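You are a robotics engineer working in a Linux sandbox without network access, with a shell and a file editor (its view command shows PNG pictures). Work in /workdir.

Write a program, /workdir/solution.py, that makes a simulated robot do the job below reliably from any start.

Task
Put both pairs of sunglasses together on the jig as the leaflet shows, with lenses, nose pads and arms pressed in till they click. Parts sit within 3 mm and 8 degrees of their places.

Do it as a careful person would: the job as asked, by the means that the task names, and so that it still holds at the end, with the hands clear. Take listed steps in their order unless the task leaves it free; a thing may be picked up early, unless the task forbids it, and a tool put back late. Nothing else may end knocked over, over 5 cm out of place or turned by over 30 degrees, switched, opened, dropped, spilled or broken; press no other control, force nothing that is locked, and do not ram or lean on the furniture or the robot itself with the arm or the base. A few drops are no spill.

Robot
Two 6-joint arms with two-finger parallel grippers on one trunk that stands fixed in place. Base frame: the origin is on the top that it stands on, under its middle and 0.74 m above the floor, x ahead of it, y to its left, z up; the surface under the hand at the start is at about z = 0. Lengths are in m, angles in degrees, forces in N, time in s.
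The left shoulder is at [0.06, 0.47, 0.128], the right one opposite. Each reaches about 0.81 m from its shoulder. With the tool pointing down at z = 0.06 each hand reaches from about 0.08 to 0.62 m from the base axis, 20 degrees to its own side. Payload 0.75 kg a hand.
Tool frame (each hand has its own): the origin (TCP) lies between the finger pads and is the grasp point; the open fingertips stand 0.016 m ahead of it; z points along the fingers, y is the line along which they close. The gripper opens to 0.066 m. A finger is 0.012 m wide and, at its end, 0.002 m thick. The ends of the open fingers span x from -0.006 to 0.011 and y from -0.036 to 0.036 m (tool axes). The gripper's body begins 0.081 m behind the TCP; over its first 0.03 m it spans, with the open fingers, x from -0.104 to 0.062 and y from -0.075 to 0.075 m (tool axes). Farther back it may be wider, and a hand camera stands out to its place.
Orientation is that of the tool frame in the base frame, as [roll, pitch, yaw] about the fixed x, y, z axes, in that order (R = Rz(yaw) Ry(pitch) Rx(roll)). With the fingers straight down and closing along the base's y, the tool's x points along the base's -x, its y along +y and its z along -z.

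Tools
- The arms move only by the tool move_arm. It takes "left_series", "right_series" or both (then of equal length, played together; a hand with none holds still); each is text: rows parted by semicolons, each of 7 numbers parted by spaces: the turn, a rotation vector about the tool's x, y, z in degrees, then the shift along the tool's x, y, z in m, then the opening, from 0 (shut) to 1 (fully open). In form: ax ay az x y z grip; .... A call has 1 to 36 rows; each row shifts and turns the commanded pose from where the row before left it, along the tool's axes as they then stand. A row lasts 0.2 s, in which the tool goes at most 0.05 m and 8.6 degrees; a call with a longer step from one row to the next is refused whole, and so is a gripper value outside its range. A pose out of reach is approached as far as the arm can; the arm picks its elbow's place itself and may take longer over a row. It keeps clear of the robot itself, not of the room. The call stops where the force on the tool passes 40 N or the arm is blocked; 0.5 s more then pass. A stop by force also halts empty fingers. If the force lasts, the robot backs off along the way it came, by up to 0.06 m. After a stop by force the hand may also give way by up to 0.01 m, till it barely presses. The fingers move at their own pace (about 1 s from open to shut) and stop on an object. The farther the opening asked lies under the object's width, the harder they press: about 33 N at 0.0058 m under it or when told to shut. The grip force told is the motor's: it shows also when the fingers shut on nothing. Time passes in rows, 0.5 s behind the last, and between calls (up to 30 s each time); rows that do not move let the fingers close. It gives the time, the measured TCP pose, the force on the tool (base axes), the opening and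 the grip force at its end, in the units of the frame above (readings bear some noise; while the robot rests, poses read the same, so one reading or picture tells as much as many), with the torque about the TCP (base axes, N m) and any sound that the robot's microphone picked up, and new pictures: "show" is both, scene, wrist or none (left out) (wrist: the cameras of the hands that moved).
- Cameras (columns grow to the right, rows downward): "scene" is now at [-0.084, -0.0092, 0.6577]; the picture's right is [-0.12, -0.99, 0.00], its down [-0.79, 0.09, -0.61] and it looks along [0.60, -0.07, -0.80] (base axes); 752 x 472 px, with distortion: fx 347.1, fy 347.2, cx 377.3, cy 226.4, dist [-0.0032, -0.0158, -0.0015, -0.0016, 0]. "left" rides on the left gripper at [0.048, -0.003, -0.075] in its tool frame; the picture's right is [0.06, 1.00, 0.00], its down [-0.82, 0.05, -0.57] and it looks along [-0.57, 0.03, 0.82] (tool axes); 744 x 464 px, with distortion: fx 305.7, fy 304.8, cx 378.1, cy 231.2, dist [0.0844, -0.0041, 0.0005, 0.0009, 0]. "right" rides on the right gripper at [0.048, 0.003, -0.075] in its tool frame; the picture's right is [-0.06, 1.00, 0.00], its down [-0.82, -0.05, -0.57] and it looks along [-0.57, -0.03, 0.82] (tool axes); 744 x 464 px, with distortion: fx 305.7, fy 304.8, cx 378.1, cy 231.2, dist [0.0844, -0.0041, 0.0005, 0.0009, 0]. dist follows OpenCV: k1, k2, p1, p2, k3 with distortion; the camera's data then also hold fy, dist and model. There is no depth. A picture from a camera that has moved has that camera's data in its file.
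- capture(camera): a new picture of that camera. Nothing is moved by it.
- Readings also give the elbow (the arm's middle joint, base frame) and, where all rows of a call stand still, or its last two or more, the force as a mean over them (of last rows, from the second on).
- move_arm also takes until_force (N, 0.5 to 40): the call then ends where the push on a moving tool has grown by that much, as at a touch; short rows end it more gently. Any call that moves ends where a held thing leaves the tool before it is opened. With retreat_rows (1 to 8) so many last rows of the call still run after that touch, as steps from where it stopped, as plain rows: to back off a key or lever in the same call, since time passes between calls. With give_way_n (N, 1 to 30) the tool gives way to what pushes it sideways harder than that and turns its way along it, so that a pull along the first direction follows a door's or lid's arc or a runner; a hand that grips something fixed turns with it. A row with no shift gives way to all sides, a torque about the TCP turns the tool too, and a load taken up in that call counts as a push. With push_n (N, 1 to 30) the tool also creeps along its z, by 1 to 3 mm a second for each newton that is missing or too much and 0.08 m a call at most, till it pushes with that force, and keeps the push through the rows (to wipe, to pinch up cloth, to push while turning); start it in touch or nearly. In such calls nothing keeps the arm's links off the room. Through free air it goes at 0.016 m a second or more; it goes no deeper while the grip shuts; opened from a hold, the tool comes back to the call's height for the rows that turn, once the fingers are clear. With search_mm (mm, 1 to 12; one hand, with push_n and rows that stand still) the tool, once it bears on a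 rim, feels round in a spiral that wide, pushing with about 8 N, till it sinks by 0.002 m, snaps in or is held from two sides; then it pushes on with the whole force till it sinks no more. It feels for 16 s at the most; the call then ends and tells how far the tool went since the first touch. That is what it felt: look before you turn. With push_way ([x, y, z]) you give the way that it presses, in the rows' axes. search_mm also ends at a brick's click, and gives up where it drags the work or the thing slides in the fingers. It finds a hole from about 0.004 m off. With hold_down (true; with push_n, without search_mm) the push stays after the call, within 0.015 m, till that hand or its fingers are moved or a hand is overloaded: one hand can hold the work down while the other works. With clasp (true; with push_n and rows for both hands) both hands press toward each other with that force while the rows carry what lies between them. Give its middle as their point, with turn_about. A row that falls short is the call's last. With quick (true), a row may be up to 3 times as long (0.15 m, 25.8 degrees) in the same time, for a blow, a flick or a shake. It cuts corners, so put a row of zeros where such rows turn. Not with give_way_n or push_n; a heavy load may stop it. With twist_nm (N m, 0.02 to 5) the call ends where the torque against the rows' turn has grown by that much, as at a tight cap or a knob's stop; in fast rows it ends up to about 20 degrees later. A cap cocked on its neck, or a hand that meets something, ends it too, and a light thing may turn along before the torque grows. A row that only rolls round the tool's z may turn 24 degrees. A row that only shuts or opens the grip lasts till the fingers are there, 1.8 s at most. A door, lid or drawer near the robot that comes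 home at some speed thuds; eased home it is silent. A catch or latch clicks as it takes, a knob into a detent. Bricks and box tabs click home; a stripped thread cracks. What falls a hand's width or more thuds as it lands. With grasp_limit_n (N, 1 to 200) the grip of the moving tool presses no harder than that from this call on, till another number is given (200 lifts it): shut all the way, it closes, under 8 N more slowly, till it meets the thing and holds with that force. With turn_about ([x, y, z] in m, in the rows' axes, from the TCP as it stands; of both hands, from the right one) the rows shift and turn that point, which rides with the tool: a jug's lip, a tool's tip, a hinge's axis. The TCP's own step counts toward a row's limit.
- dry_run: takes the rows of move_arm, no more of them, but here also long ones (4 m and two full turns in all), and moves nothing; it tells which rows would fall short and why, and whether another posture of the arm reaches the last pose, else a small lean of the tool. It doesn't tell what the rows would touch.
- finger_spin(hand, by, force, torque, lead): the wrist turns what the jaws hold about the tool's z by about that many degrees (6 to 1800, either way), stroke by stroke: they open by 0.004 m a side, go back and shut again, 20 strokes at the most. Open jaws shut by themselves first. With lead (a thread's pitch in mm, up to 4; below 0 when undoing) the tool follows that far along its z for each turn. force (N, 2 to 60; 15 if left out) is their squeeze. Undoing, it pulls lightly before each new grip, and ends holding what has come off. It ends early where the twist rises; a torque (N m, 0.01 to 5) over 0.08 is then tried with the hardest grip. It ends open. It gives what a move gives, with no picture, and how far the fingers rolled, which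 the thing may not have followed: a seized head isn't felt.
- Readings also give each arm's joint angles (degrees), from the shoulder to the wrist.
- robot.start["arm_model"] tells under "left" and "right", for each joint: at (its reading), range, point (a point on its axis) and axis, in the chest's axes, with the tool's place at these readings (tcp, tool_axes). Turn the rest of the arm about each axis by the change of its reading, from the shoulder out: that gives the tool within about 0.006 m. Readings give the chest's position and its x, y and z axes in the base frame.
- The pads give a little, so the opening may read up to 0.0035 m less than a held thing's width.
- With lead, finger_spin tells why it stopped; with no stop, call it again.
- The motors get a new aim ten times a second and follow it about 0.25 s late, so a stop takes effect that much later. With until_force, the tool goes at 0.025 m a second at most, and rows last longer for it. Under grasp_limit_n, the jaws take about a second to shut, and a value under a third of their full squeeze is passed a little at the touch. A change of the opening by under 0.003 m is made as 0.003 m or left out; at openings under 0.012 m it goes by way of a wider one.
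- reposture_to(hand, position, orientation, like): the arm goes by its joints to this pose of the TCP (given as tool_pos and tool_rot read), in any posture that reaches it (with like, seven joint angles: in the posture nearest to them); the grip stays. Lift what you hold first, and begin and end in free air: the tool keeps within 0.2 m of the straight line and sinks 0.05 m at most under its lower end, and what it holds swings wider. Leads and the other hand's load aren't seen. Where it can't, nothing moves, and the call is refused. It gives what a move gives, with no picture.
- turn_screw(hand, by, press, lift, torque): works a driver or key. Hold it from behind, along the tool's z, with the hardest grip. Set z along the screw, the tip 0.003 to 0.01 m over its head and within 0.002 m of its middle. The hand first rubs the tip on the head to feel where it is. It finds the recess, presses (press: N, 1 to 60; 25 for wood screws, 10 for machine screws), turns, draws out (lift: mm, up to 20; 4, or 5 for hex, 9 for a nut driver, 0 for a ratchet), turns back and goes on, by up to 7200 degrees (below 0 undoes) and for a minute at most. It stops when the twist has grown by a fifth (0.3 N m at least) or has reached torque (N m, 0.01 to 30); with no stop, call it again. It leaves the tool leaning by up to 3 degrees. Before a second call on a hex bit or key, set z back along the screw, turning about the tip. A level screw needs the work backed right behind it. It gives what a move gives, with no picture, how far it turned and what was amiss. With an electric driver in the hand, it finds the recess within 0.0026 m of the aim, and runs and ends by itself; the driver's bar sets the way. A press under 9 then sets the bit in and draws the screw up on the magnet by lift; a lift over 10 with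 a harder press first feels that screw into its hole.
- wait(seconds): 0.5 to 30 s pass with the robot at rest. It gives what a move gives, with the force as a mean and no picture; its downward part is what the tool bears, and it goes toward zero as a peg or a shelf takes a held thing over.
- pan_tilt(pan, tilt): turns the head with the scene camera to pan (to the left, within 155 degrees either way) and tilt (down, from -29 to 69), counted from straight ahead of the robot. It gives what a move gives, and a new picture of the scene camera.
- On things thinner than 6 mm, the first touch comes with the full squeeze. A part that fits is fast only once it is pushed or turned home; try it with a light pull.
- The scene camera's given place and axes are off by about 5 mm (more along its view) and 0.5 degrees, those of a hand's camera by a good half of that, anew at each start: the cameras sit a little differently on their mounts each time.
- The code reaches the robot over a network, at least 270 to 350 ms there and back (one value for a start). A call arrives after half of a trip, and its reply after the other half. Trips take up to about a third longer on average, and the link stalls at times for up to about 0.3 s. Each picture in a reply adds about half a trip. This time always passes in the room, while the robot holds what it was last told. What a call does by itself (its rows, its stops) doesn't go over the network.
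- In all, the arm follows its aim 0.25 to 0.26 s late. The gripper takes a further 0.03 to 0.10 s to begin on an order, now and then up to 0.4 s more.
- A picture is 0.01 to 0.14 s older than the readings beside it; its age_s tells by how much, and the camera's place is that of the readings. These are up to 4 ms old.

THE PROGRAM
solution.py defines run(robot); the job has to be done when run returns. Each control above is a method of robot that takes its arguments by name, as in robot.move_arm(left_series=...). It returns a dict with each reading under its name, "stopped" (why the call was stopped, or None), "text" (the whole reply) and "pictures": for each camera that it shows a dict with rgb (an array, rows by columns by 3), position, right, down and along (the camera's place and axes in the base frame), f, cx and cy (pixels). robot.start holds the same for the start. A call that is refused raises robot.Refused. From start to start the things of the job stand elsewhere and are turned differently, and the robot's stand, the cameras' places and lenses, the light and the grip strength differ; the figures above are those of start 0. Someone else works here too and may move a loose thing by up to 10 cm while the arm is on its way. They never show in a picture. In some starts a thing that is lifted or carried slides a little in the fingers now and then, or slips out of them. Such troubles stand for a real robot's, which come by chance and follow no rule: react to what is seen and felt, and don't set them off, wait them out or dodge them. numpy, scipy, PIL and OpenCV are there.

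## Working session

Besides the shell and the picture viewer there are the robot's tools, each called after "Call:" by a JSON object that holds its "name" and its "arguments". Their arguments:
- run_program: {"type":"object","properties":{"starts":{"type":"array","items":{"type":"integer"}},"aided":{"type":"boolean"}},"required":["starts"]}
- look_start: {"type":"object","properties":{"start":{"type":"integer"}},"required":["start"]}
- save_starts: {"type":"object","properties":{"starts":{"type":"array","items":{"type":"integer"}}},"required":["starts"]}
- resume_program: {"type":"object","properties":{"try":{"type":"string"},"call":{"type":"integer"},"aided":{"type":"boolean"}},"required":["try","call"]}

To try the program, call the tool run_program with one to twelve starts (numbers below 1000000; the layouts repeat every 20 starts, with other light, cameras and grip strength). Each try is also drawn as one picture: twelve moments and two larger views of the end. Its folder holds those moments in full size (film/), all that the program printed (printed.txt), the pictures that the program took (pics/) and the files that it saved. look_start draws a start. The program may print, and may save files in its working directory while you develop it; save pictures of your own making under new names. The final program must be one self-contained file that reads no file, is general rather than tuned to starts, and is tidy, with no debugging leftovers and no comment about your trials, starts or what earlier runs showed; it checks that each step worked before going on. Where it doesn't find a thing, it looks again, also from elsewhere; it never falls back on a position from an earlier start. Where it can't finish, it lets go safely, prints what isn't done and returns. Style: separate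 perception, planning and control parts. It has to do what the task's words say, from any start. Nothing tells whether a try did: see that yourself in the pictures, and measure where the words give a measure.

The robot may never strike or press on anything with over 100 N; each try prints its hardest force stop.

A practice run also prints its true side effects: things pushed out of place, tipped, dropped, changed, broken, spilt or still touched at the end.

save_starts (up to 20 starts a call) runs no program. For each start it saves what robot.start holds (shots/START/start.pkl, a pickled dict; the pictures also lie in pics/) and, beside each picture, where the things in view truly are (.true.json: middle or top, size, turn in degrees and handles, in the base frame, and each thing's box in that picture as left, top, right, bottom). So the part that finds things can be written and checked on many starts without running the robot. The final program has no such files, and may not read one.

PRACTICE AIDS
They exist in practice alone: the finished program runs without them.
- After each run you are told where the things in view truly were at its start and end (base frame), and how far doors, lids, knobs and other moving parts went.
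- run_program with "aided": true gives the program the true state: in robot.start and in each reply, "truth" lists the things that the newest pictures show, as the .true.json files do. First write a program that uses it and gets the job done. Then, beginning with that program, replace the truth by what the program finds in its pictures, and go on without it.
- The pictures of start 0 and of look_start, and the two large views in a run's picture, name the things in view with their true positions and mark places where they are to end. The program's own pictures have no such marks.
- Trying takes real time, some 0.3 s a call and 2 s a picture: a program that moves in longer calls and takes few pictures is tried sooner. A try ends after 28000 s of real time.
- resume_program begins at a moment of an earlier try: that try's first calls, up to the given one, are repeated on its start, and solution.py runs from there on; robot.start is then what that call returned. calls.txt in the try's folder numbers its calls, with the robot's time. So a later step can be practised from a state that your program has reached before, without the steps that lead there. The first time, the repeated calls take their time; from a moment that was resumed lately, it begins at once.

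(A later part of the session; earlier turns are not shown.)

```bash
cd /workdir && cat src/c_perception.py src/d_control.py
```

```text
# ======================================================================================================
# Perception: poses of known shapes from single pictures
# ======================================================================================================

class Picture:
    """A picture with its lens, the camera's pose and what is known to stand in its way."""

    def __init__(self, data):
        self.rgb = np.asarray(data["rgb"])
        self.smooth = cv2.GaussianBlur(self.rgb.astype(np.float32), (0, 0), 0.7)
        self.focal = np.array([data["f"], data.get("fy", data["f"])], float)
        self.centre = np.array([data["cx"], data["cy"]], float)
        self.dist = np.array(data.get("dist", np.zeros(5)), float)
        axes = Rotation.from_matrix(np.array([data["right"], data["down"], data["along"]], float).T)
        self.pose = pose(axes.as_matrix(), 1000 * np.array(data["position"], float))
        self.size = np.array(self.rgb.shape[1::-1])
        self.blinds = []
        self.directions = edge_directions(self.smooth)

    def pixels(self, points):
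        """Where points of the camera's frame show."""
        depth = np.maximum(points[..., 2], 1.0)
        x, y = np.clip(points[..., 0] / depth, -2, 2), np.clip(points[..., 1] / depth, -2, 2)
        k1, k2, p1, p2, k3 = self.dist
        r = x * x + y * y
        scale = 1 + r * (k1 + r * (k2 + r * k3))
        return self.centre + self.focal * np.stack([x * scale + 2 * p1 * x * y + p2 * (r + 2 * x * x),
                                                    y * scale + p1 * (r + 2 * y * y) + 2 * p2 * x * y], -1)

    def blind(self, corners):
        """Leaves out what lies in line with a convex body, given by its corners in the camera's frame."""
        self.blinds.append(ConvexHull(corners[:, :2] / np.maximum(corners[:, 2:], 5.0)).equations)

    def clear(self, points, margin=4.0):
        """Which points of the camera's frame show in the picture, away from its border and its blinds."""
        pixels = self.pixels(points)
        clear = (points[..., 2] > 15) & ((pixels > margin + 2) & (pixels < self.size - margin - 3)).all(-1)
        flat = points[..., :2] / np.maximum(points[..., 2:], 1.0)
        for sides in self.blinds:
            clear &= (flat @ sides[:, :2].T + sides[:, 2]).max(-1) > margin / self.focal[0]
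        return clear

    def colours(self, pixels):
        pixels = pixels.astype(np.float32)
        return cv2.remap(self.smooth, pixels[..., 0], pixels[..., 1], cv2.INTER_CUBIC, None, cv2.BORDER_REPLICATE)

    def shows(self, colour, points):
        """Whether these points of the base frame have this colour, on the whole."""
        points = apply(inv(self.pose), points)
        pixels = self.pixels(points[self.clear(points, 0)])
        if not len(pixels):
            return False
        mean = np.median(self.colours(pixels[None]), axis=1, keepdims=True)
        hue, saturation, _ = cv2.cvtColor(mean, cv2.COLOR_RGB2HSV)[0, 0]
        wanted, within, least, most = COLOURS[colour]
        return abs((hue - wanted + 180) % 360 - 180) <= within and least <= saturation <= most

    def from_above(self, xs, ys, z):
        """The picture laid on a level grid, and which of its cells it shows."""
        points = apply(inv(self.pose), np.stack([*np.meshgrid(xs, ys), np.full((len(ys), len(xs)), z)], -1))
        return self.colours(self.pixels(points)), self.clear(points)


def edge_directions(colours, blur=1.3):
    """The edges' directions as complex numbers of twice their angle, near 1 in size on a clear edge."""
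    soft = cv2.GaussianBlur(colours, (0, 0), blur)
    slope = (cv2.Sobel(soft, -1, 1, 0) + 1j * cv2.Sobel(soft, -1, 0, 1)) / 8
    slope = np.take_along_axis(slope, np.abs(slope).argmax(2)[..., None], 2)[..., 0]
    return slope * slope / (np.abs(slope) ** 2 + 4)


def edge_pixels(picture, points, along, in_camera):
    """Where edge points show, and the edges' normals there."""
    pixels = picture.pixels(apply(in_camera, points))
    run = unit(picture.pixels(apply(in_camera, points + 0.1 * along)) - pixels)
    return pixels, np.stack([run[..., 1], -run[..., 0]], -1)


def visible(picture, shape, in_camera):
    eye = inv(in_camera)[:3, 3]
    seen = shape.seen_from(eye) & picture.clear(apply(in_camera, shape.points))
    return shape.contour(eye)[seen], shape.along[seen]


def nearest_edges(picture, pixels, normals, reach):
    """How far along its normal the likeliest edge lies from each pixel, and how much that counts (0 to 1)."""
    steps = np.arange(-reach - 1, reach + 1.01, 0.25)
    line = pixels[:, None] + steps[None, :, None] * normals[:, None]
    aside = normals[:, None, ::-1] * [-1, 1]
    profile = sum(picture.colours(line + k * aside) for k in (-1, 0, 1)) / 3
    slope, steps = np.linalg.norm(profile[:, 4:] - profile[:, :-4], axis=2), steps[2:-2]
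    peak = (slope[:, 1:-1] >= slope[:, :-2]) & (slope[:, 1:-1] > slope[:, 2:])
    merit = slope[:, 1:-1] * peak * np.exp(-0.5 * (steps[1:-1] / (0.8 * reach)) ** 2)
    best, rows = merit.argmax(1) + 1, np.arange(len(pixels))
    before, top, after = slope[rows, best - 1], slope[rows, best], slope[rows, best + 1]
    offset = steps[best] + 0.125 * (before - after) / np.minimum(before - 2 * top + after, -1e-6)
    weight = np.where((merit.max(1) > 0) & (top > 3), np.minimum(top / 15, 1), 0)
    return np.where(weight > 0, offset, 0), weight


class Fit:
    """A shape's pose in the base frame, with the share and the number of its edge points that were found."""

    def __init__(self, where, share=0.0, count=0):
        self.pose, self.share, self.count = step(six(where)), share, count      # made rigid, or rounding errors grow


def refine(picture, shape, guess, spread, reaches=(6, 4, 3, 2, 2)):
    """Lays the shape's edges on the picture's. The guess is good to spread: six numbers in its own axes."""
    start = in_camera = inv(picture.pose) @ guess
    trust = (0.5 / np.array(spread, float)) ** 2
    for reach in reaches:
        points, along = visible(picture, shape, in_camera)
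        if len(points) < 8:
            return Fit(guess)
        pixels, normals = edge_pixels(picture, points, along, in_camera)
        offset, weight = nearest_edges(picture, pixels, normals, reach)
        found = pixels + offset[:, None] * normals
        for _ in range(4):
            seen = apply(in_camera, points)
            miss = ((picture.pixels(seen) - found) * normals).sum(1)
            pull = np.c_[normals, -(normals * seen[:, :2]).sum(1) / seen[:, 2]] * picture.focal[0] / seen[:, 2:]
            pull = pull @ in_camera[:3, :3]
            slope = np.c_[pull, np.radians(np.cross(points, pull))]
            counts = weight ** 2 / (1 + (miss / (reach / 5)) ** 2)
            change = np.linalg.solve(slope.T @ (slope * counts[:, None]) + np.diag(trust),
                                     slope.T @ (counts * miss) + trust * six(inv(start) @ in_camera))
            in_camera = in_camera @ step(-change)
    hits = (np.abs(miss) < 0.9) & (weight > 0)
    return Fit(picture.pose @ in_camera, np.average(hits, weights=np.maximum(seen[:, 2], 100) ** -2), int(hits.sum()))


def search(picture, shape, guess, changes, sweep, keep=4):
    """The few best poses among changes of the guess, each also swept across the picture by so many pixels."""
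    in_camera = inv(picture.pose) @ guess
    points, along = visible(picture, shape, in_camera)
    if len(points) < 8:
        return [guess]
    points, along = points[::1 + len(points) // 300], along[::1 + len(points) // 300]
    slopes = np.pad(picture.directions, sweep + 1)
    offsets = np.arange(-sweep, sweep + 1, 2)
    results = []
    for change in changes:
        pixels, normals = edge_pixels(picture, points, along, in_camera @ change)
        columns, rows = (np.clip(np.round(pixels), 0, picture.size - 1).astype(int) + sweep + 1).T
        wanted = (normals[:, 0] - 1j * normals[:, 1]) ** 2
        score = (slopes[rows + offsets[:, None, None], columns + offsets[None, :, None]] @ wanted).real
        row, column = np.unravel_index(score.argmax(), score.shape)
        middle = apply(in_camera @ change, points).mean(0)
        across = np.array([offsets[column], offsets[row]]) * middle[2] / picture.focal
        results.append((score.max(), picture.pose @ shift(*across) @ in_camera @ change))
    return [where for _, where in sorted(results, key=lambda result: -result[0])[:keep]]


def best_of(fits):
    return max(fits, key=lambda fit: fit.count * fit.share)


def locate(picture, shape, guess, doubt, lean=3.0):
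    """The pose of a thing that lies within about doubt mm of the guess, and leans as it does within so many degrees."""
    eye = inv(guess) @ picture.pose
    rolls, depths = np.linspace(-1, 1, 5) * min(doubt / 3, 5), np.linspace(-1, 1, 7) * min(doubt, 12)
    changes = [eye @ shift(z=depth) @ turn(z=roll) @ inv(eye) for depth in depths for roll in rolls]
    spread = [doubt] * 3 + [min(doubt / 4, lean)] * 2 + [min(doubt / 4, 3)]
    fits = [refine(picture, shape, start, spread, (8, 6, 4, 3, 2, 2))
            for start in search(picture, shape, guess, changes, 2 * int(1.5 * doubt + 2), 6)]
    fits.append(refine(picture, shape, guess, spread))
    fits = [Fit(guess)] + [fit for fit in fits if distance(fit.pose, guess) < 2 * doubt + 8]
    return max(fits, key=lambda fit: fit.count * fit.share * (1 - 0.02 * distance(fit.pose, guess) / doubt))


def lying(picture, shape, guess):
    """The pose of a thing that lies level as in the guess, but may have been pushed aside."""
    changes = [shift(x, y) @ turn(z=yaw) for x, y, yaw in itertools.product(range(-12, 13, 3), repeat=3)]
    return best_of([refine(picture, shape, start, [4, 4, 0.15, 0.15, 0.15, 4])
                    for start in [guess] + search(picture, shape, guess, changes, 2)])


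def in_fingers(picture, shape, tool, held, spread, swing):
    """A held part's fit near where it was gripped, and the best one if it has slid down or swung since."""
    pinch = apply(inv(held), PINCH)
    shape, gripped = Shape().add(shape, -pinch), tool @ held @ shift(*pinch)
    axis, down = held[1, :3], -gripped[2, :3]
    changes = [shift(*way * down) @ turn(*angle * axis) for way in range(-2, 11) for angle in range(-swing, swing + 1, 2)]
    loose = np.add(spread, np.r_[0.3 + np.abs(down), np.abs(axis)])
    fits = (refine(picture, shape, gripped, spread),
            best_of([refine(picture, shape, start, loose) for start in search(picture, shape, gripped, changes, 2)]))
    return [Fit(fit.pose @ shift(*-pinch), fit.share, fit.count) for fit in fits]


def scan(picture, shape, middle, reach, yaws, keep=6, cell=2.0):
    """The likeliest poses of a thing that lies level, with its origin within reach (x, y) of the middle."""
    tops = (shape.side_b[:, 2] > 0.99) & (shape.rounding[:, 0] >= 0) & shape.seen_from(1e4 * UP)
    points, normals = shape.points[tops], shape.side_a[tops]
    half = int(np.hypot(*points[:, :2].T).max() / cell) + 2
    xs, ys = (middle[k] + cell * np.arange(-(n := int(reach[k] / cell) + half), n + 1) for k in (0, 1))
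    scores = np.zeros((len(yaws), len(ys), len(xs)), np.float32)
    for level in np.unique(np.round(points[:, 2] / 5)):
        chosen = np.round(points[:, 2] / 5) == level
        colours, shown = picture.from_above(xs, ys, middle[2] + points[chosen, 2].mean())
        directions = edge_directions(colours) * shown
        for score, yaw in zip(scores, yaws):
            columns, rows = np.round(apply(turn(z=yaw), points[chosen])[:, :2].T / cell).astype(int) + half
            wanted = np.zeros((2 * half + 1,) * 2, np.complex64)
            wanted[rows, columns] = (apply(turn(z=yaw), normals[chosen]) @ [1, 1j, 0]) ** 2
            score += sum(cv2.filter2D(np.float32(part(directions)), -1, np.float32(part(wanted)))
                         for part in (np.real, np.imag))
    scores, poses = scores[:, half:-half, half:-half], []
    for _ in range(keep):
        k, row, column = np.unravel_index(scores.argmax(), scores.shape)
        poses.append(shift(xs[column + half], ys[row + half], middle[2]) @ turn(z=yaws[k]))
        scores[max(k - 2, 0):k + 3, max(row - 6, 0):row + 7, max(column - 6, 0):column + 7] = -np.inf
    return poses


def camera_mount(picture, tool, opening):
    """The hand camera's pose in the tool frame, from where the fingers show, and how well they fit."""
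    shape = fingers_shape(opening)
    changes = [shift(*(depth * (inv(tool) @ picture.pose)[:3, 2])) for depth in range(-15, 16, 3)]
    fits = [refine(picture, shape, start, [9, 9, 9, 0.3, 0.3, 0.3])
            for start in search(picture, shape, tool, changes, 36)]
    best = max(fits, key=lambda fit: fit.count)
    return inv(best.pose) @ picture.pose, best.share


# ======================================================================================================
# Control: one arm with soft, sticky joints
# ======================================================================================================

FULL_OPENING = 66.0
JOINTS = [0, 1, 3, 4, 5, 6]                                 # base, shoulder, elbow and the three of the wrist
STRAIGHTEST = 28.0                                          # an elbow straighter than this steers the hand badly
FLATTEST = 10.0                                             # and so does a wrist that is bent less than this
WRIST = np.array([0.0, 0.0, -200.0])
FRICTION = np.array([0.13, 0.07, 0.38, 0.13, 0.3, 0.13])    # how far a moving joint trails its aim
LIFTING, SINKING = 2.25, 1.0                                # and the shoulder more, for each metre of reach
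SAG = np.array([0.0, -0.75, -0.35, 0.0, 0.0, 0.0])          # the lead that just bears the arm's weight
CREEP = np.array([0.025, 0.08])                             # the share of its lead that a stuck shoulder or elbow creeps a second
STIFFNESS = np.array([6.3, 6.3, 6.3, 2.0, 2.0, 2.0])        # N m a degree
SHOWN = np.array([1.4, 1.7, 2.0])                           # N m that the force reading shows for a degree of lead


class Trouble(Exception):
    """A step did not go as planned."""


class OutOfReach(Trouble):
    """The arm could not take a pose."""


class Linkage:
    """The arm's joints, from the shoulder out."""

    def __init__(self, start, side):
        model = start["arm_model"][side]
        self.at, self.ranges, axes, points = (np.array(model[key], float)[JOINTS] for key in ("at", "range", "axis", "point"))
        self.axes, self.points = unit(axes), 1000 * (points + start["chest position"])
        self.ranges[[2, 4], 0] = STRAIGHTEST, FLATTEST
        self.tool = pose(Rotation.from_matrix(np.transpose(model["tool_axes"])).as_matrix(),
                         1000 * np.add(model["tcp"], start["chest position"]))

    def follow(self, joints, point=(0, 0, 0)):
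        """The tool's pose, and how a point of it shifts and the tool turns for one degree of each joint."""
        link, ways, pivots = pose(), [], []
        for axis, pivot, angle in zip(self.axes, self.points, joints - self.at):
            ways.append(link[:3, :3] @ axis)
            pivots.append(apply(link, pivot))
            link = link @ shift(*pivot) @ turn(*axis * angle) @ shift(*-pivot)
        tool = link @ self.tool
        return tool, np.c_[np.radians(np.cross(ways, apply(tool, point) - pivots)), ways].T

    def slack(self, goal):
        """How far the joints stay from the ends of their ranges at a goal with the fingers down."""
        x, y = goal[:2, 3] - self.points[0, :2]
        base = np.degrees(np.arctan2(y, x))
        joints = np.array([base * self.axes[0, 2], 10, 80, 0, 90, (base - facing(goal)) * self.axes[0, 2]])
        for _ in range(12):
            tool, jacobian = self.follow(joints)
            change = np.linalg.solve(jacobian, gap(tool, goal))
            if np.abs(change).max() < 1:
                return np.minimum(joints - self.ranges[:, 0], self.ranges[:, 1] - joints).min()
            joints = joints + change / max(np.abs(change).max() / 25, 1)
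        return -30.0


class Hand:
    """Keeps track of the aim that the motors were given, and steers by the lead of that aim, joint by joint."""

    def __init__(self, robot, side):
        self.robot, self.side = robot, side
        self.linkage = Linkage(robot.start, side)
        self.parking = tips_at(260, np.sign(self.linkage.points[0, 1]) * 440, 230)
        self.clicks = 0
        self.take(robot.start)
        self.aim, self.grip = self.pose, self.opening
        self.mount = None
        self.rest = SAG.copy()
        self.braced = np.zeros(3)       # the wrist's lead against a push

    def take(self, reply):
        def reading(name):
            return np.array(reply[f"{self.side}_{name}"], float)
        self.reply = reply
        axes = Rotation.from_euler("xyz", reading("tool_rot"), degrees=True).as_matrix()
        self.pose = pose(axes, 1000 * reading("tool_pos"))
        self.opening = 1000 * float(reading("width"))
        self.force = reading("mean force" if f"{self.side}_mean force" in reply else "contact_force")
        self.joints = reading("joint angles")
        heard = " ".join(line for line in reply["text"].splitlines() if line.startswith("heard"))
        self.clicks += "snap" in heard or "click" in heard
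        trace(self)  #dev
        if extra(self) or reply['stopped']: say('!!', reply['time_s'], reply['stopped'], extra(self))  #dev

    def jacobian(self, point=(0, 0, 0)):
        return self.linkage.follow(self.joints[JOINTS], point)[1]

    def friction(self, ways):
        """The leads that the first joints need to keep turning, each its way."""
        reach = np.linalg.norm(apply(self.pose, WRIST)[:2] - self.linkage.points[0, :2]) / 1000
        leads = FRICTION[:len(ways)].copy()
        leads[1] += reach * (SINKING if ways[1] > 0 else LIFTING)
        return leads * ways

    def lead_now(self):
        return np.linalg.solve(self.jacobian(), gap(self.pose, self.aim))

    def strain(self):
        """The lead of the three big joints beyond their rest, as their motors' torques show it."""
        return -np.degrees(self.jacobian(WRIST)[:3, :3].T @ self.force) / 1000 / SHOWN

    def series(self, aims):
        """The rows that lead the aim through these poses, and where they leave it."""
        rows, now, last = [], self.aim, None
        for aim in aims:
            change = np.zeros(6) if aim is last else six(inv(now) @ aim)
            change, last = np.r_[np.round(change[:3], 1), np.round(change[3:], 2)], aim
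            now = now @ step(change)
            rows.append("%.2f %.2f %.2f %.4f %.4f %.4f %.3f" % (*change[3:], *change[:3] / 1000, self.grip / FULL_OPENING))
        return {self.side + "_series": "; ".join(rows)}, now

    def falls_short(self, aims):
        """At which of these poses, taken in turn, the arm would fall short."""
        found = re.search(r"fall short: row ([\d, ]+)", self.robot.dry_run(**self.series(aims)[0])["text"])
        return [int(row) - 1 for row in re.findall(r"\d+", found[1])] if found else []

    def homeward(self, tool):
        """The level direction from a pose to the shoulder."""
        return unit((self.linkage.points[0] - tool[:3, 3]) * [1, 1, 0])

    def reaches(self, goal, back, margin):
        """Whether the hand can come in to a goal from so far back, with a margin to the robot's own body."""
        nearer = shift(*margin * (self.homeward(goal) - [0.5, 0, 0.3])) @ goal
        way = [self.parking, shift(z=40) @ backed(goal, back), backed(nearer, back), nearer]
        return max(self.falls_short(way), default=0) < 2

    def send(self, aims, **options):
        """Leads the aim through these poses, one a row."""
        for first in range(0, len(aims), 36):
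            start, (rows, aim) = self.pose, self.series(aims[first:first + 36])
            try:
                self.take(self.robot.move_arm(**rows, **options))
            except self.robot.Refused as refusal:
                raise Trouble("a move was refused") from refusal
            self.aim = aim
            if self.reply["stopped"] or "out of reach" in self.reply["text"]:
                self.aim = self.pose
                raise Trouble(self.reply["stopped"]) if self.reply["stopped"] else OutOfReach("a pose is out of reach")
            self.learn_rest(distance(start, self.pose))

    def learn_rest(self, way):
        """Follows the lead at which shoulder and elbow rest: it changes with the posture, so the more after a long way."""
        strain = self.strain()
        if np.abs(strain).max() < 1.6:
            self.rest[1:3] += min(0.25 + way / 250, 0.8) * (self.lead_now()[:3] - strain - self.rest[:3])[1:]
            self.rest[1:3] = np.clip(self.rest[1:3], -2, 1.5)

    def glide(self, *aims, pace=30.0, hold=0):
        """Straight lines through the aims, at pace mm a row, with a pause at each corner."""
        path, start = [], self.aim
        for aim in aims:
            way = gap(start, aim)
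            count = int(max(np.linalg.norm(way[:3]) / pace, np.linalg.norm(way[3:]) / 7)) + 1
            path += 2 * path[-1:] + [moved(start, way * (k + 1) / count) for k in range(count)]
            start = aim
        self.send(path + path[-1:] * hold)

    def resting(self):
        """The lead with which each joint just stays where it is, in free air."""
        wrist, self.braced = np.clip(self.lead_now()[3:] - self.braced, -2, 2), np.zeros(3)
        self.rest[3:] = np.clip(self.rest[3:], wrist - FRICTION[3:], wrist + FRICTION[3:])
        return self.rest

    def move(self, *goals, pace=30.0):
        """Straight lines through the goals, allowing for the arm's sag."""
        sag = self.jacobian() @ self.resting()
        self.glide(*[moved(goal, sag) for goal in goals], pace=pace)

    def slide(self, goal, pace=8.0):
        """A short straight line, on which each joint's aim leads by its friction, so that none falls behind."""
        jacobian = self.jacobian()
        ways = np.clip(np.linalg.solve(jacobian, gap(self.pose, goal)) / 0.4, -1, 1)
        lead = jacobian @ (self.resting() + self.friction(ways))
        self.glide(moved(self.pose, lead), moved(goal, lead), pace=pace)
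        say('   slide', apply(self.pose, TIPS) - apply(goal, TIPS), gap(self.pose, goal)[3:])  #dev

    def nudge(self, goal, point, pace=8.0):
        """Slides a point of the tool to its place at the goal, without turning."""
        self.slide(shift(*apply(goal, point) - apply(self.pose, point)) @ self.pose, pace)

    def astray(self):
        """Whether the motors' aim seems to differ from the one that was given, as after a way near a joint's limit."""
        return (np.abs(self.lead_now()[:3] - self.strain() - SAG[:3] / 2) > [0.9, 1.6, 1.5]).any()

    def renew_aim(self):
        """In free air, gives the aim outright, so that it is known for certain again."""
        for lift in (0, 5, 15, 30):
            aim = shift(z=lift) @ moved(self.pose, self.jacobian()[:, :3] @ self.rest[:3])
            angles = Rotation.from_matrix(aim[:3, :3]).as_euler("xyz", degrees=True)
            try:
                self.take(self.robot.reposture_to(hand=self.side, position=list(aim[:3, 3] / 1000),
                                                  orientation=list(angles), like=list(self.joints)))
            except self.robot.Refused:
                say('refused')  #dev
                continue
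            self.aim = aim
            return

    def set_grip(self, opening):
        self.grip = opening
        self.send([self.aim] * 2)

    def lead(self, lead, wrist=(0, 0, 0), hold=3):
        """Sets the big joints' aims so far beyond where they would rest, and turns the wrist's aims by so much."""
        lead = np.r_[self.rest[:3] + lead, self.lead_now()[3:] + wrist]
        self.glide(moved(self.pose, self.jacobian() @ lead), hold=hold)

    def relax(self, hold=0):
        self.bear(np.zeros(3), np.zeros(3), hold)

    def miss(self, goal, point):
        """Where the shoulder alone would bring a point of the tool beside its place at the goal, and its height."""
        sink = self.jacobian(point)[:3, 1]
        miss = apply(goal, point) - apply(self.pose, point)
        return (miss - sink * miss[2] / sink[2])[:2], -miss[2]

    def settle(self, goal, point, across, above, rounds=14):
        """Brings a point of the tool over its place at the goal: within across, at a height in the range above."""
        t0 = self.reply['time_s']  #dev
        low = 99  #dev
        lead = np.zeros(3)
        for count in range(rounds):
            aside, height = self.miss(goal, point)
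            if count: low = min(low, height - above[0])  #dev
            if np.linalg.norm(aside) < across and above[0] <= height <= above[1]:
                break
            jacobian, spare = self.jacobian(point), height - above[0] + 1
            miss = np.r_[aside, 0] * (spare > 0) + jacobian[:3, 1] / jacobian[2, 1] * (np.mean(above) - height)
            wrist = np.linalg.solve(jacobian, np.r_[miss, gap(self.pose, goal)[3:]])[3:]
            wrist *= (np.abs(wrist) > (0.7 if count == 0 else 1.3)) & (spare > 0)
            need = np.r_[np.linalg.solve(jacobian[:3, :3], miss - jacobian[:3, 3:] @ wrist), wrist]
            falls = np.maximum(-jacobian[2] * need, 0)
            if falls.sum() > max(spare, 0.1):       # the joints that lift go ahead, as any of them may stick
                need[falls > 0.2] *= max(spare, 0) / falls.sum()
            reach = np.abs(need[:3]) * np.linalg.norm(jacobian[:3, :3], axis=0)
            need[:3] *= reach > [0.4 * across, 0.3 * (above[1] - above[0]), 0.4 * across]
            lead, seconds = self.lead_for(need[:3], lead)
            j0 = self.joints[JOINTS]  #dev
            self.lead(lead, need[3:], max(3, int((seconds - 1) / 0.2)))
            if VERBOSE: say('      ', aside, '%.2f' % height, 'need', need, 'lead', lead, '%.1f' % seconds, 'went', self.joints[JOINTS] - j0, self.strain())  #dev
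        aside, height = self.miss(goal, point)
        say('   settle', count, '%.0fs' % (self.reply['time_s'] - t0), aside, '%.2f' % height, gap(self.pose, goal)[3:], self.rest[1:3], 'low %.1f' % min(low, height - above[0]), 'elbow', self.joints[3])  #dev
        return np.linalg.norm(aside)

    def lead_for(self, need, last):
        """The leads that turn the joints as needed, and for how long: big steps by slipping, small ones by creeping."""
        slips, friction = np.abs(need) > [0, 0.2, 0.15], np.abs(self.friction(np.where(need > 0, 1, -1)))
        lead = np.where(slips, np.abs(need) + friction, 0)
        creep, most = np.abs(need[1:]) / CREEP, 0.9 * friction[1:]
        seconds = 0 if slips[1:].any() else np.clip((creep / most).max(), 1.5, 5)
        lead[1:] = np.where(slips[1:], lead[1:], np.minimum(creep / max(seconds, 1.5), most))
        if need[0] * last[0] > 0:
            lead[0] = max(lead[0], min(abs(self.lead_now()[0]), 3 * friction[0]) + abs(need[0]))
        return np.sign(need) * lead, seconds

    def leaning(self):
        """The lead with which the shoulder just lets the hand down on what is under it."""
        return self.friction([0, 1, 0]) + [0, 0.27, 0]

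    def sink(self, point, lowest):
        """Lets the shoulder alone down gently, till a point of the tool rests on something or is this low."""
        heights = [np.inf, np.inf, apply(self.pose, point)[2]]
        while heights[-1] > lowest and heights[-3] - heights[-1] > 0.3 and len(heights) < 16:
            self.lead(self.leaning())
            heights.append(apply(self.pose, point)[2])
        say('   sink', np.array(heights[2:]) - lowest)  #dev

    def bear(self, point, force, hold=3):
        """Has a point of the tool push with this force, or come nearer to what it is to push on."""
        lead = np.degrees(self.jacobian(point)[:3].T @ force) / 1000 / STIFFNESS
        wrist, self.braced, rest = lead[3:] - self.braced, lead[3:], self.rest.copy()
        self.lead(lead[:3] + self.friction([0, np.any(force), 0]), wrist, hold)
        self.rest = rest                # a push would pass for a change in it

    def picture(self):
        self.send([self.aim] * 2, show="wrist")
        picture = Picture(self.reply["pictures"][self.side])
        if self.mount is not None:
            picture.pose = self.pose @ self.mount
            for body in finger_bodies(self.opening):
                picture.blind(apply(inv(self.mount), body))
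        return picture
```

```bash
cd /workdir && cat src/e_planning.py src/devrun.py
```

```text
# ======================================================================================================
# Planning: the parts and their order, how to hold each, and ways round what stands up
# ======================================================================================================

VIEW = 70.0           # how far back along the fingers the hand first looks at its goal
DECK = 60.0           # all but the arms lies under this height
STEADY = 65.0         # above this height an arm that leans a little is too far off to go by
RACK_LIFT = 50.0      # how far an arm is drawn up out of its rack
RACK_LEAN = -0.9      # how the arms lean in their rack
ROOM = 16.0           # the room that is worth seeking round the hand near a goal that it has seen
BLIND = 28.0          # and the room that it needs till then
LEAST_MERIT = -12.0   # a grasp with less has no room for the fingers


@dataclasses.dataclass(eq=False)
class Kind:
    """A kind of part: its shape, and the ways to hold it."""

    name: str
    shape: Shape
    width: float            # between the fingers
    opening: int            # how far they open to take it
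    release: int            # and at least to leave it
    play: tuple             # how far it may move, in its own axes, as it is gripped
    grasps: list
    askew: tuple = ()       # more grasps, for when it lies askew
    turns: range = range(1)
    swing: int = 24         # how far it may swing between the fingers
    gripped_at: float = 0   # how far to one side of its origin it is gripped
    flat: bool = False      # whether the fingers turn it square
    standing: tuple = ()    # the places of the arms that stand up from it


FRONT = Kind("front", front_shape(), 2 * RIM_RADIUS, 65, 62, (2, 2, 1, 2, 1, 2), gripped_at=RIM_Y,
             grasps=[tips_at(0, -side * RIM_Y, -5, side * yaw, pitch) for yaws in ((90, 70, 110, 60), (-55, -46))
                     for pitch in (-5, 5, 15, 25) for yaw in yaws for side in (-1, 1)])
LENS = Kind("lens", lens_shape(), 2 * LENS_RADIUS, 55, 53, (1, 1, 0.5, 2, 2, 0.1), turns=range(-120, 121, 15), swing=8,
            grasps=[tips_at(0, 0, -5, 0, pitch) for pitch in (-7, -12, 0)],
            askew=tuple(tips_at(0, 0, 0, 0, pitch) for pitch in (10, -22, 20, -32, 31, 42)))
PAD = Kind("nose pad", pad_shape(), 2 * PAD_HALF_WIDTH, 36, 24, (1, 0.5, 0.3, 0.5, 2, 0.5), flat=True,
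           grasps=[tips_at(0, 0, 4.5, 0, pitch) for pitch in (16, 20, 24)])
ARM = Kind("arm", arm_shape(), 2 * ARM_HALF_WIDTH, 36, 18, (0.25, 0.5, 0.3, 0.4, 1.2, 0.3), flat=True, standing=((0, 0, 0),),
           grasps=[tips_at(0, 0, height, 0, pitch) for height, pitch in ((43, 39), (43, 47), (58, 29))])


class Part:
    """One part, with its place on its board and its place on the front."""

    def __init__(self, kind, colour, on_board, on_front):
        self.kind, self.colour, self.tops = kind, colour, kind.shape.tops()
        self.on_board, self.on_front = np.array(on_board, float), np.array(on_front, float)
        self.state = "on board"             # later "held", "laid" at its place, "loose" elsewhere, "lost" or "mounted"
        self.lies = None                    # its pose when it is loose, or about where it was lost
        self.joined = False                 # whether it has come to count as a piece of the front


class Pair:
    """One pair of sunglasses: its parts in the leaflet's order, and its nest on the jig."""

    def __init__(self, colour, lens_colour, pad_colour, nest_side):
        self.name = colour
        self.nest = np.array([0, nest_side * NEST_Y, NEST_Z])
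        self.seated = False                 # whether the last look showed the front in its nest
        sides = (-nest_side, nest_side)
        self.parts = [
            Part(FRONT, colour, (-55, 0, 20), (0, 0, 0)),
            *(Part(LENS, lens_colour, (8.1, side * 50, 21.6), (0, side * RIM_Y, LEDGE)) for side in sides),
            Part(PAD, pad_colour, (13.1, 0, 19.9), (PEG_X, 0, BRIDGE_TOP)),
            *(Part(ARM, colour, (65.1, side * 35, 10), (SOCKET_X, side * SOCKET_Y, SOCKET_TOP - TENON)) for side in sides)]
        self.front = self.parts[0]

    def those(self, state, but=None):
        return [part for part in self.parts if part.state == state and part is not but and not part.joined]

    def join(self):
        """Makes one part of the front and all that is mounted on it, to be held by an arm if it has one."""
        arms = tuple(part.on_front for part in self.parts if part.kind is ARM and part.state == "mounted")
        kind = dataclasses.replace(FRONT, shape=self.glasses())
        if arms:
            kind = dataclasses.replace(ARM, name=kind.name, shape=kind.shape, play=kind.play, gripped_at=SOCKET_Y, standing=arms,
                                       grasps=[shift(*arm) @ grasp for grasp in ARM.grasps for arm in arms])
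        for part in self.those("mounted", self.front):
            part.joined = True
        self.front.kind = kind

    def board(self):
        """The board's shape with what lies on it."""
        shape = board_shape()
        for part in self.those("on board"):
            shape.add(part.kind.shape, part.on_board, STEADY)
        return shape

    def glasses(self):
        """The shape of what is put together so far. A part that is only laid, or a loose front, just hides its place."""
        shape = Shape()
        for part in self.those("mounted"):
            shape.add(part.kind.shape, part.on_front, STEADY)
        for part in self.those("laid") + [self.front] * (self.front.state == "loose"):
            shape.behind(part.kind.shape, part.on_front)
        return shape


def loaded_jig(pairs):
    shape = jig_shape()
    for pair in pairs:
        shape.add(pair.glasses(), pair.nest)
    return shape


def bare_jig(pairs):
    shape = jig_shape()
    for pair in pairs:
        shape.behind(pair.glasses(), pair.nest)
    return shape


def arms_of(part, where):
    """Points on the arms that stand up from a part with this pose."""
    return [apply(where @ shift(*place), ARM.shape.points[::4]) for place in part.kind.standing]


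def standing_arms(pair, board, pairs, jig, but=None):
    """Points on the arms that stand in this pair's board, on the jig or loose."""
    things = [(part, board @ shift(*part.on_board)) for part in pair.those("on board", but)]
    things += [(part, part.lies) for other in pairs for part in other.those("loose", but)]
    things += [(other.front, other.front.lies) for other in pairs if other.front.state == "lost"]
    things += [(part, jig @ shift(*other.nest + part.on_front))
               for other in pairs for state in ("laid", "mounted") for part in other.those(state, but)]
    return np.vstack([points for thing in things for points in arms_of(*thing)] + [1e4 * UP])


def room(tool, boxes, obstacles):
    """How near the hand comes to any of these points."""
    points = apply(inv(tool), obstacles)[:, None]
    return np.linalg.norm(np.maximum(0, np.maximum(boxes[:, ::2] - points, points - boxes[:, 1::2])), axis=2).min()


def standoffs(tool, least, boxes, obstacles):
    """How far back along the fingers the hand may stop for its first look at a goal: the roomiest and nearest first."""
    ways = least + np.arange(0, 121, 20)
    return sorted(ways, key=lambda way: way / 40 - min(room(backed(tool, way), boxes, obstacles), BLIND))


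def merit(tool, opening, linkage, obstacles):
    """How well the hand can come to a goal: by the room round it and by the slack in its joints."""
    tools = [backed(tool, way) for way in (0, VIEW / 2, VIEW, 1.7 * VIEW)]
    rooms = [room(tool, hand_boxes(opening), obstacles) for tool in tools]
    slack = min(linkage.slack(tool) for tool in tools[:3:2])
    return min(*rooms, ROOM) - 3 * max(5 - min(rooms), 0) + min(rooms[2] - BLIND, 0) / 4 - 2 * max(14 - slack, 0)


def inward(part):
    """The turn of a lens that has the hand's camera look toward the bridge."""
    return -90 * np.sign(part.on_front[1]) * (part.kind is LENS)


def plan_turns(part, grasp, target, linkage, obstacles):
    """The turns that a part can be laid down with, the best first: each with its merit. Only a lens has a choice."""
    kind = part.kind
    angles = [angle for angle in kind.turns if kind is not LENS or abs(angle) >= 60]
    merits = [merit(target @ turn(z=angle) @ grasp, kind.release, linkage, obstacles) - abs(angle - inward(part)) / 30
              for angle in angles]
    return [(worth, turn(z=angle)) for worth, angle in sorted(zip(merits, angles), reverse=True)]


def plan_grasps(part, source, target, linkage, round_source, round_target):
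    """The ways to take a part, the best first: the merit, the grasp, and the turns where it is taken and laid."""
    kind, plans = part.kind, []
    askew = list(kind.askew) if part.state == "loose" else []
    free = kind.width / 2 * np.sin(np.radians(tilt(source)))        # the room under the middle of a part that leans
    for rank, grasp in enumerate(kind.grasps + askew):
        if part.state == "loose":           # the fingertips must stay above what it lies on
            grasp = shift(z=max(0.3 - apply(grasp, TIPS)[2], 0)) @ grasp
        laying, laid = plan_turns(part, grasp, target, linkage, round_target)[0]
        for taken in kind.turns:
            tool = source @ turn(z=taken) @ grasp
            dip = max(abs(tool[2, :3] @ (TIP_NEAR - TIP_FAR)) / 2 - free, 0) if askew else 0
            taking = merit(tool, kind.opening, linkage, round_source) - abs(taken + inward(part)) / 30
            taking -= 30 * abs(tool[2, 1]) + 4 * dip
            worth = min(taking, laying) + 0.2 * max(taking, laying) - 5 * rank / len(kind.grasps + askew)
            plans.append((worth, (grasp, turn(z=taken), laid)))
    return sorted(plans, key=lambda plan: -plan[0])


def plan_release(tool, obstacles):
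    """The opening that leaves the most room both round a standing arm and beside the fingers, as they draw back."""
    def spare(opening):
        return min((opening - ARM.width) / 2, *(room(backed(tool, way), finger_boxes(opening), obstacles) for way in range(0, 81, 20)))
    return max(range(ARM.release, 45, 4), key=spare)


def by_merit(plans):
    """Plans that leave room for the fingers, each with a margin to the robot's own body, the best first."""
    options = itertools.product([plan for plan in plans if plan[0] > LEAST_MERIT][:40], (20, 10, 0))
    return [(plan, margin) for (_, plan), margin in sorted(options, key=lambda option: -option[0][0] - option[1] / 4)]


def pinched(held, kind):
    """A part's pose in the tool frame once the fingers have centred it and turned it square to their pads."""
    if kind.flat:
        held = shift(*TIPS) @ turn(*np.degrees(np.cross(held[:3, 1], [0, np.sign(held[1, 1]), 0]))) @ shift(*-TIPS) @ held
    middle = apply(held, [0, np.sign(apply(inv(held), TIPS)[1]) * kind.gripped_at, 0])
    return shift(y=-middle[1]) @ held


def slidable(off):
    """Whether a lens with this pose relative to its place lies on that rim, so that it can be slid in."""
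    return np.linalg.norm(off[:2, 3]) < 22 and tilt(off) < 12 and off[2, 3] < 9


def plan_ways(start, goal, boxes, linkage, obstacles):
    """Ways that keep clear, the lowest first: back along the fingers, across (round the near side if need be) and in."""
    def raised(tool):
        lowest = apply(tool, boxes[:, [[x, y, z] for x in (0, 1) for y in (2, 3) for z in (4, 5)]])[..., 2].min()
        tools = {lift: backed(tool, max(DECK + lift - lowest, 0) / -tool[2, 2]) for lift in (0, 30, 70, 110, 150)}
        return [(lift, tool, linkage.slack(tool)) for lift, tool in tools.items()]

    def keeps_clear(corners, care):
        """The room that is needed grows as the hand leaves the place that it has seen."""
        gone = 0.0
        for leg, (a, b) in enumerate(zip(corners, corners[1:])):
            way = gap(a, b)
            length = np.linalg.norm(way[:3]) + 2 * np.linalg.norm(way[3:])
            for share in np.linspace(0, 1, int(length / 12) + 2):
                needed = min(max(first_room + 0.15 * (gone + share * length), 8 * np.sign(leg)), last_room)
                if room(moved(a, share * way), boxes, obstacles) < care * needed - 1.5:
                    return False
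            gone += length
        return True

    first_room, last_room = min(room(start, boxes, obstacles) - 4, 8), min(room(goal, boxes, obstacles), BLIND + 4)
    start_slack = linkage.slack(start)
    options = sorted(itertools.product(raised(start), raised(goal), (0, 60, 120), (0.5, 0.15, 0.85)),
                     key=lambda way: way[0][0] + way[1][0] + way[2] + 200 * abs(way[3] - 0.5))
    for care in (1.0, 0.7, 0.4):
        for (_, first, first_slack), (_, last, last_slack), back, turned in options:
            x, y = (first[:2, 3] + last[:2, 3]) / 2
            middle = shift(x - back, y, max(first[2, 3], last[2, 3]))
            middle = middle @ fingers_down(facing(first) + turned * (facing(last) - facing(first)),
                                           -np.degrees(np.arcsin((first[2, 0] + last[2, 0]) / 2)))
            corners = [start, first, middle, last, goal]
            roomy = first_slack > min(20 * care - 14, start_slack - 1) and last_slack > 20 * care - 14
            if roomy and keeps_clear(corners, care) and linkage.slack(middle) > 5:
                if care < 1: say('   way', care)  #dev
                yield [corner for corner, before in zip(corners[1:], corners) if not np.allclose(corner, before)]




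import pickle
np.set_printoptions(precision=2,suppress=True,linewidth=170)
def say(*a):
    with open('dev.txt','a') as f: print(*a,file=f)
def extra(h):
    keys=('stops so far','stopped in','time_s','left_','right_','chest','head','left j','right j')
    return [l for l in h.reply['text'].split('\n') if not l.startswith(keys)]
LOG=[]
def note(name,pic,shape,fit,guess,hand):
    n=getattr(pic,'n',None)
    if n is None: n=pic.n=note.n=getattr(note,'n',0)+1
    say('  %3d %-6s %.2f %3d'%(n,name,fit.share,fit.count),six(inv(guess)@fit.pose))
    LOG.append(dict(n=n,name=name,shape=dict(shape.__dict__),pose=fit.pose,guess=guess,cam=pic.pose,blinds=list(pic.blinds),side=hand.side,tool=hand.pose,opening=hand.opening,time=hand.reply['time_s'],key=int(pic.rgb[::7,::7].astype(int).sum()),truth=hand.reply.get('truth')))
    with open('log.pkl','ab') as f: pickle.dump(LOG[-1],f)
def trace(h):
    if hasattr(h,'aim'):
        with open('trace.pkl','ab') as f: pickle.dump(dict(t=h.reply['time_s'],side=h.side,aim=h.aim,pose=h.pose,joints=h.joints,force=h.force,moment=h.reply[h.side+'_moment'],rest=h.rest.copy(),lead=h.lead_now(),strain=h.strain(),opening=h.opening),f)
def truth(r,name):
    return [(t.get('name'),np.round(1000*np.array(t.get('middle',t.get('centre',t.get('top',[0,0,0])))),1)) for t in r.get('truth',[]) if name in t.get('name','')]
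def restore(robot,run,n,index,held=False,rest=None):
    import glob
    L=[]
    with open(glob.glob(f'/workdir/runs/{run}*')[0]+'/log.pkl','rb') as f:
        while 1:
            try: L.append(pickle.load(f))
            except EOFError: break
    L=[e for e in L if e['n']<=n];side=L[-1]['side']
    last=lambda name:[e for e in L if e['name']==name and e['side']==side][-1]
    h=Hand(robot,side);h.mount=inv(L[-1]['tool'])@L[-1]['cam']
    pairs=[Pair("tortoiseshell","green","orange",1),Pair("coral","blue","white",-1)];parts=pairs[0].parts+pairs[1].parts
    for p in parts[:index]: p.state='mounted'
    F=Fitter(h,pairs[index//6],pairs,last('board')['pose'],last('jig')['pose']);F.part=parts[index]
    if index%6: F.front=inv(F.jig)@last('front')['pose']
    if held: e=last('held');F.held=F.gripped=inv(e['tool'])@e['pose'];F.part.state='held';h.grip=0
    if rest is not None: h.rest[1:3]=rest
    F.bearings=True;h.renew_aim()
    return F
VERBOSE=0
```

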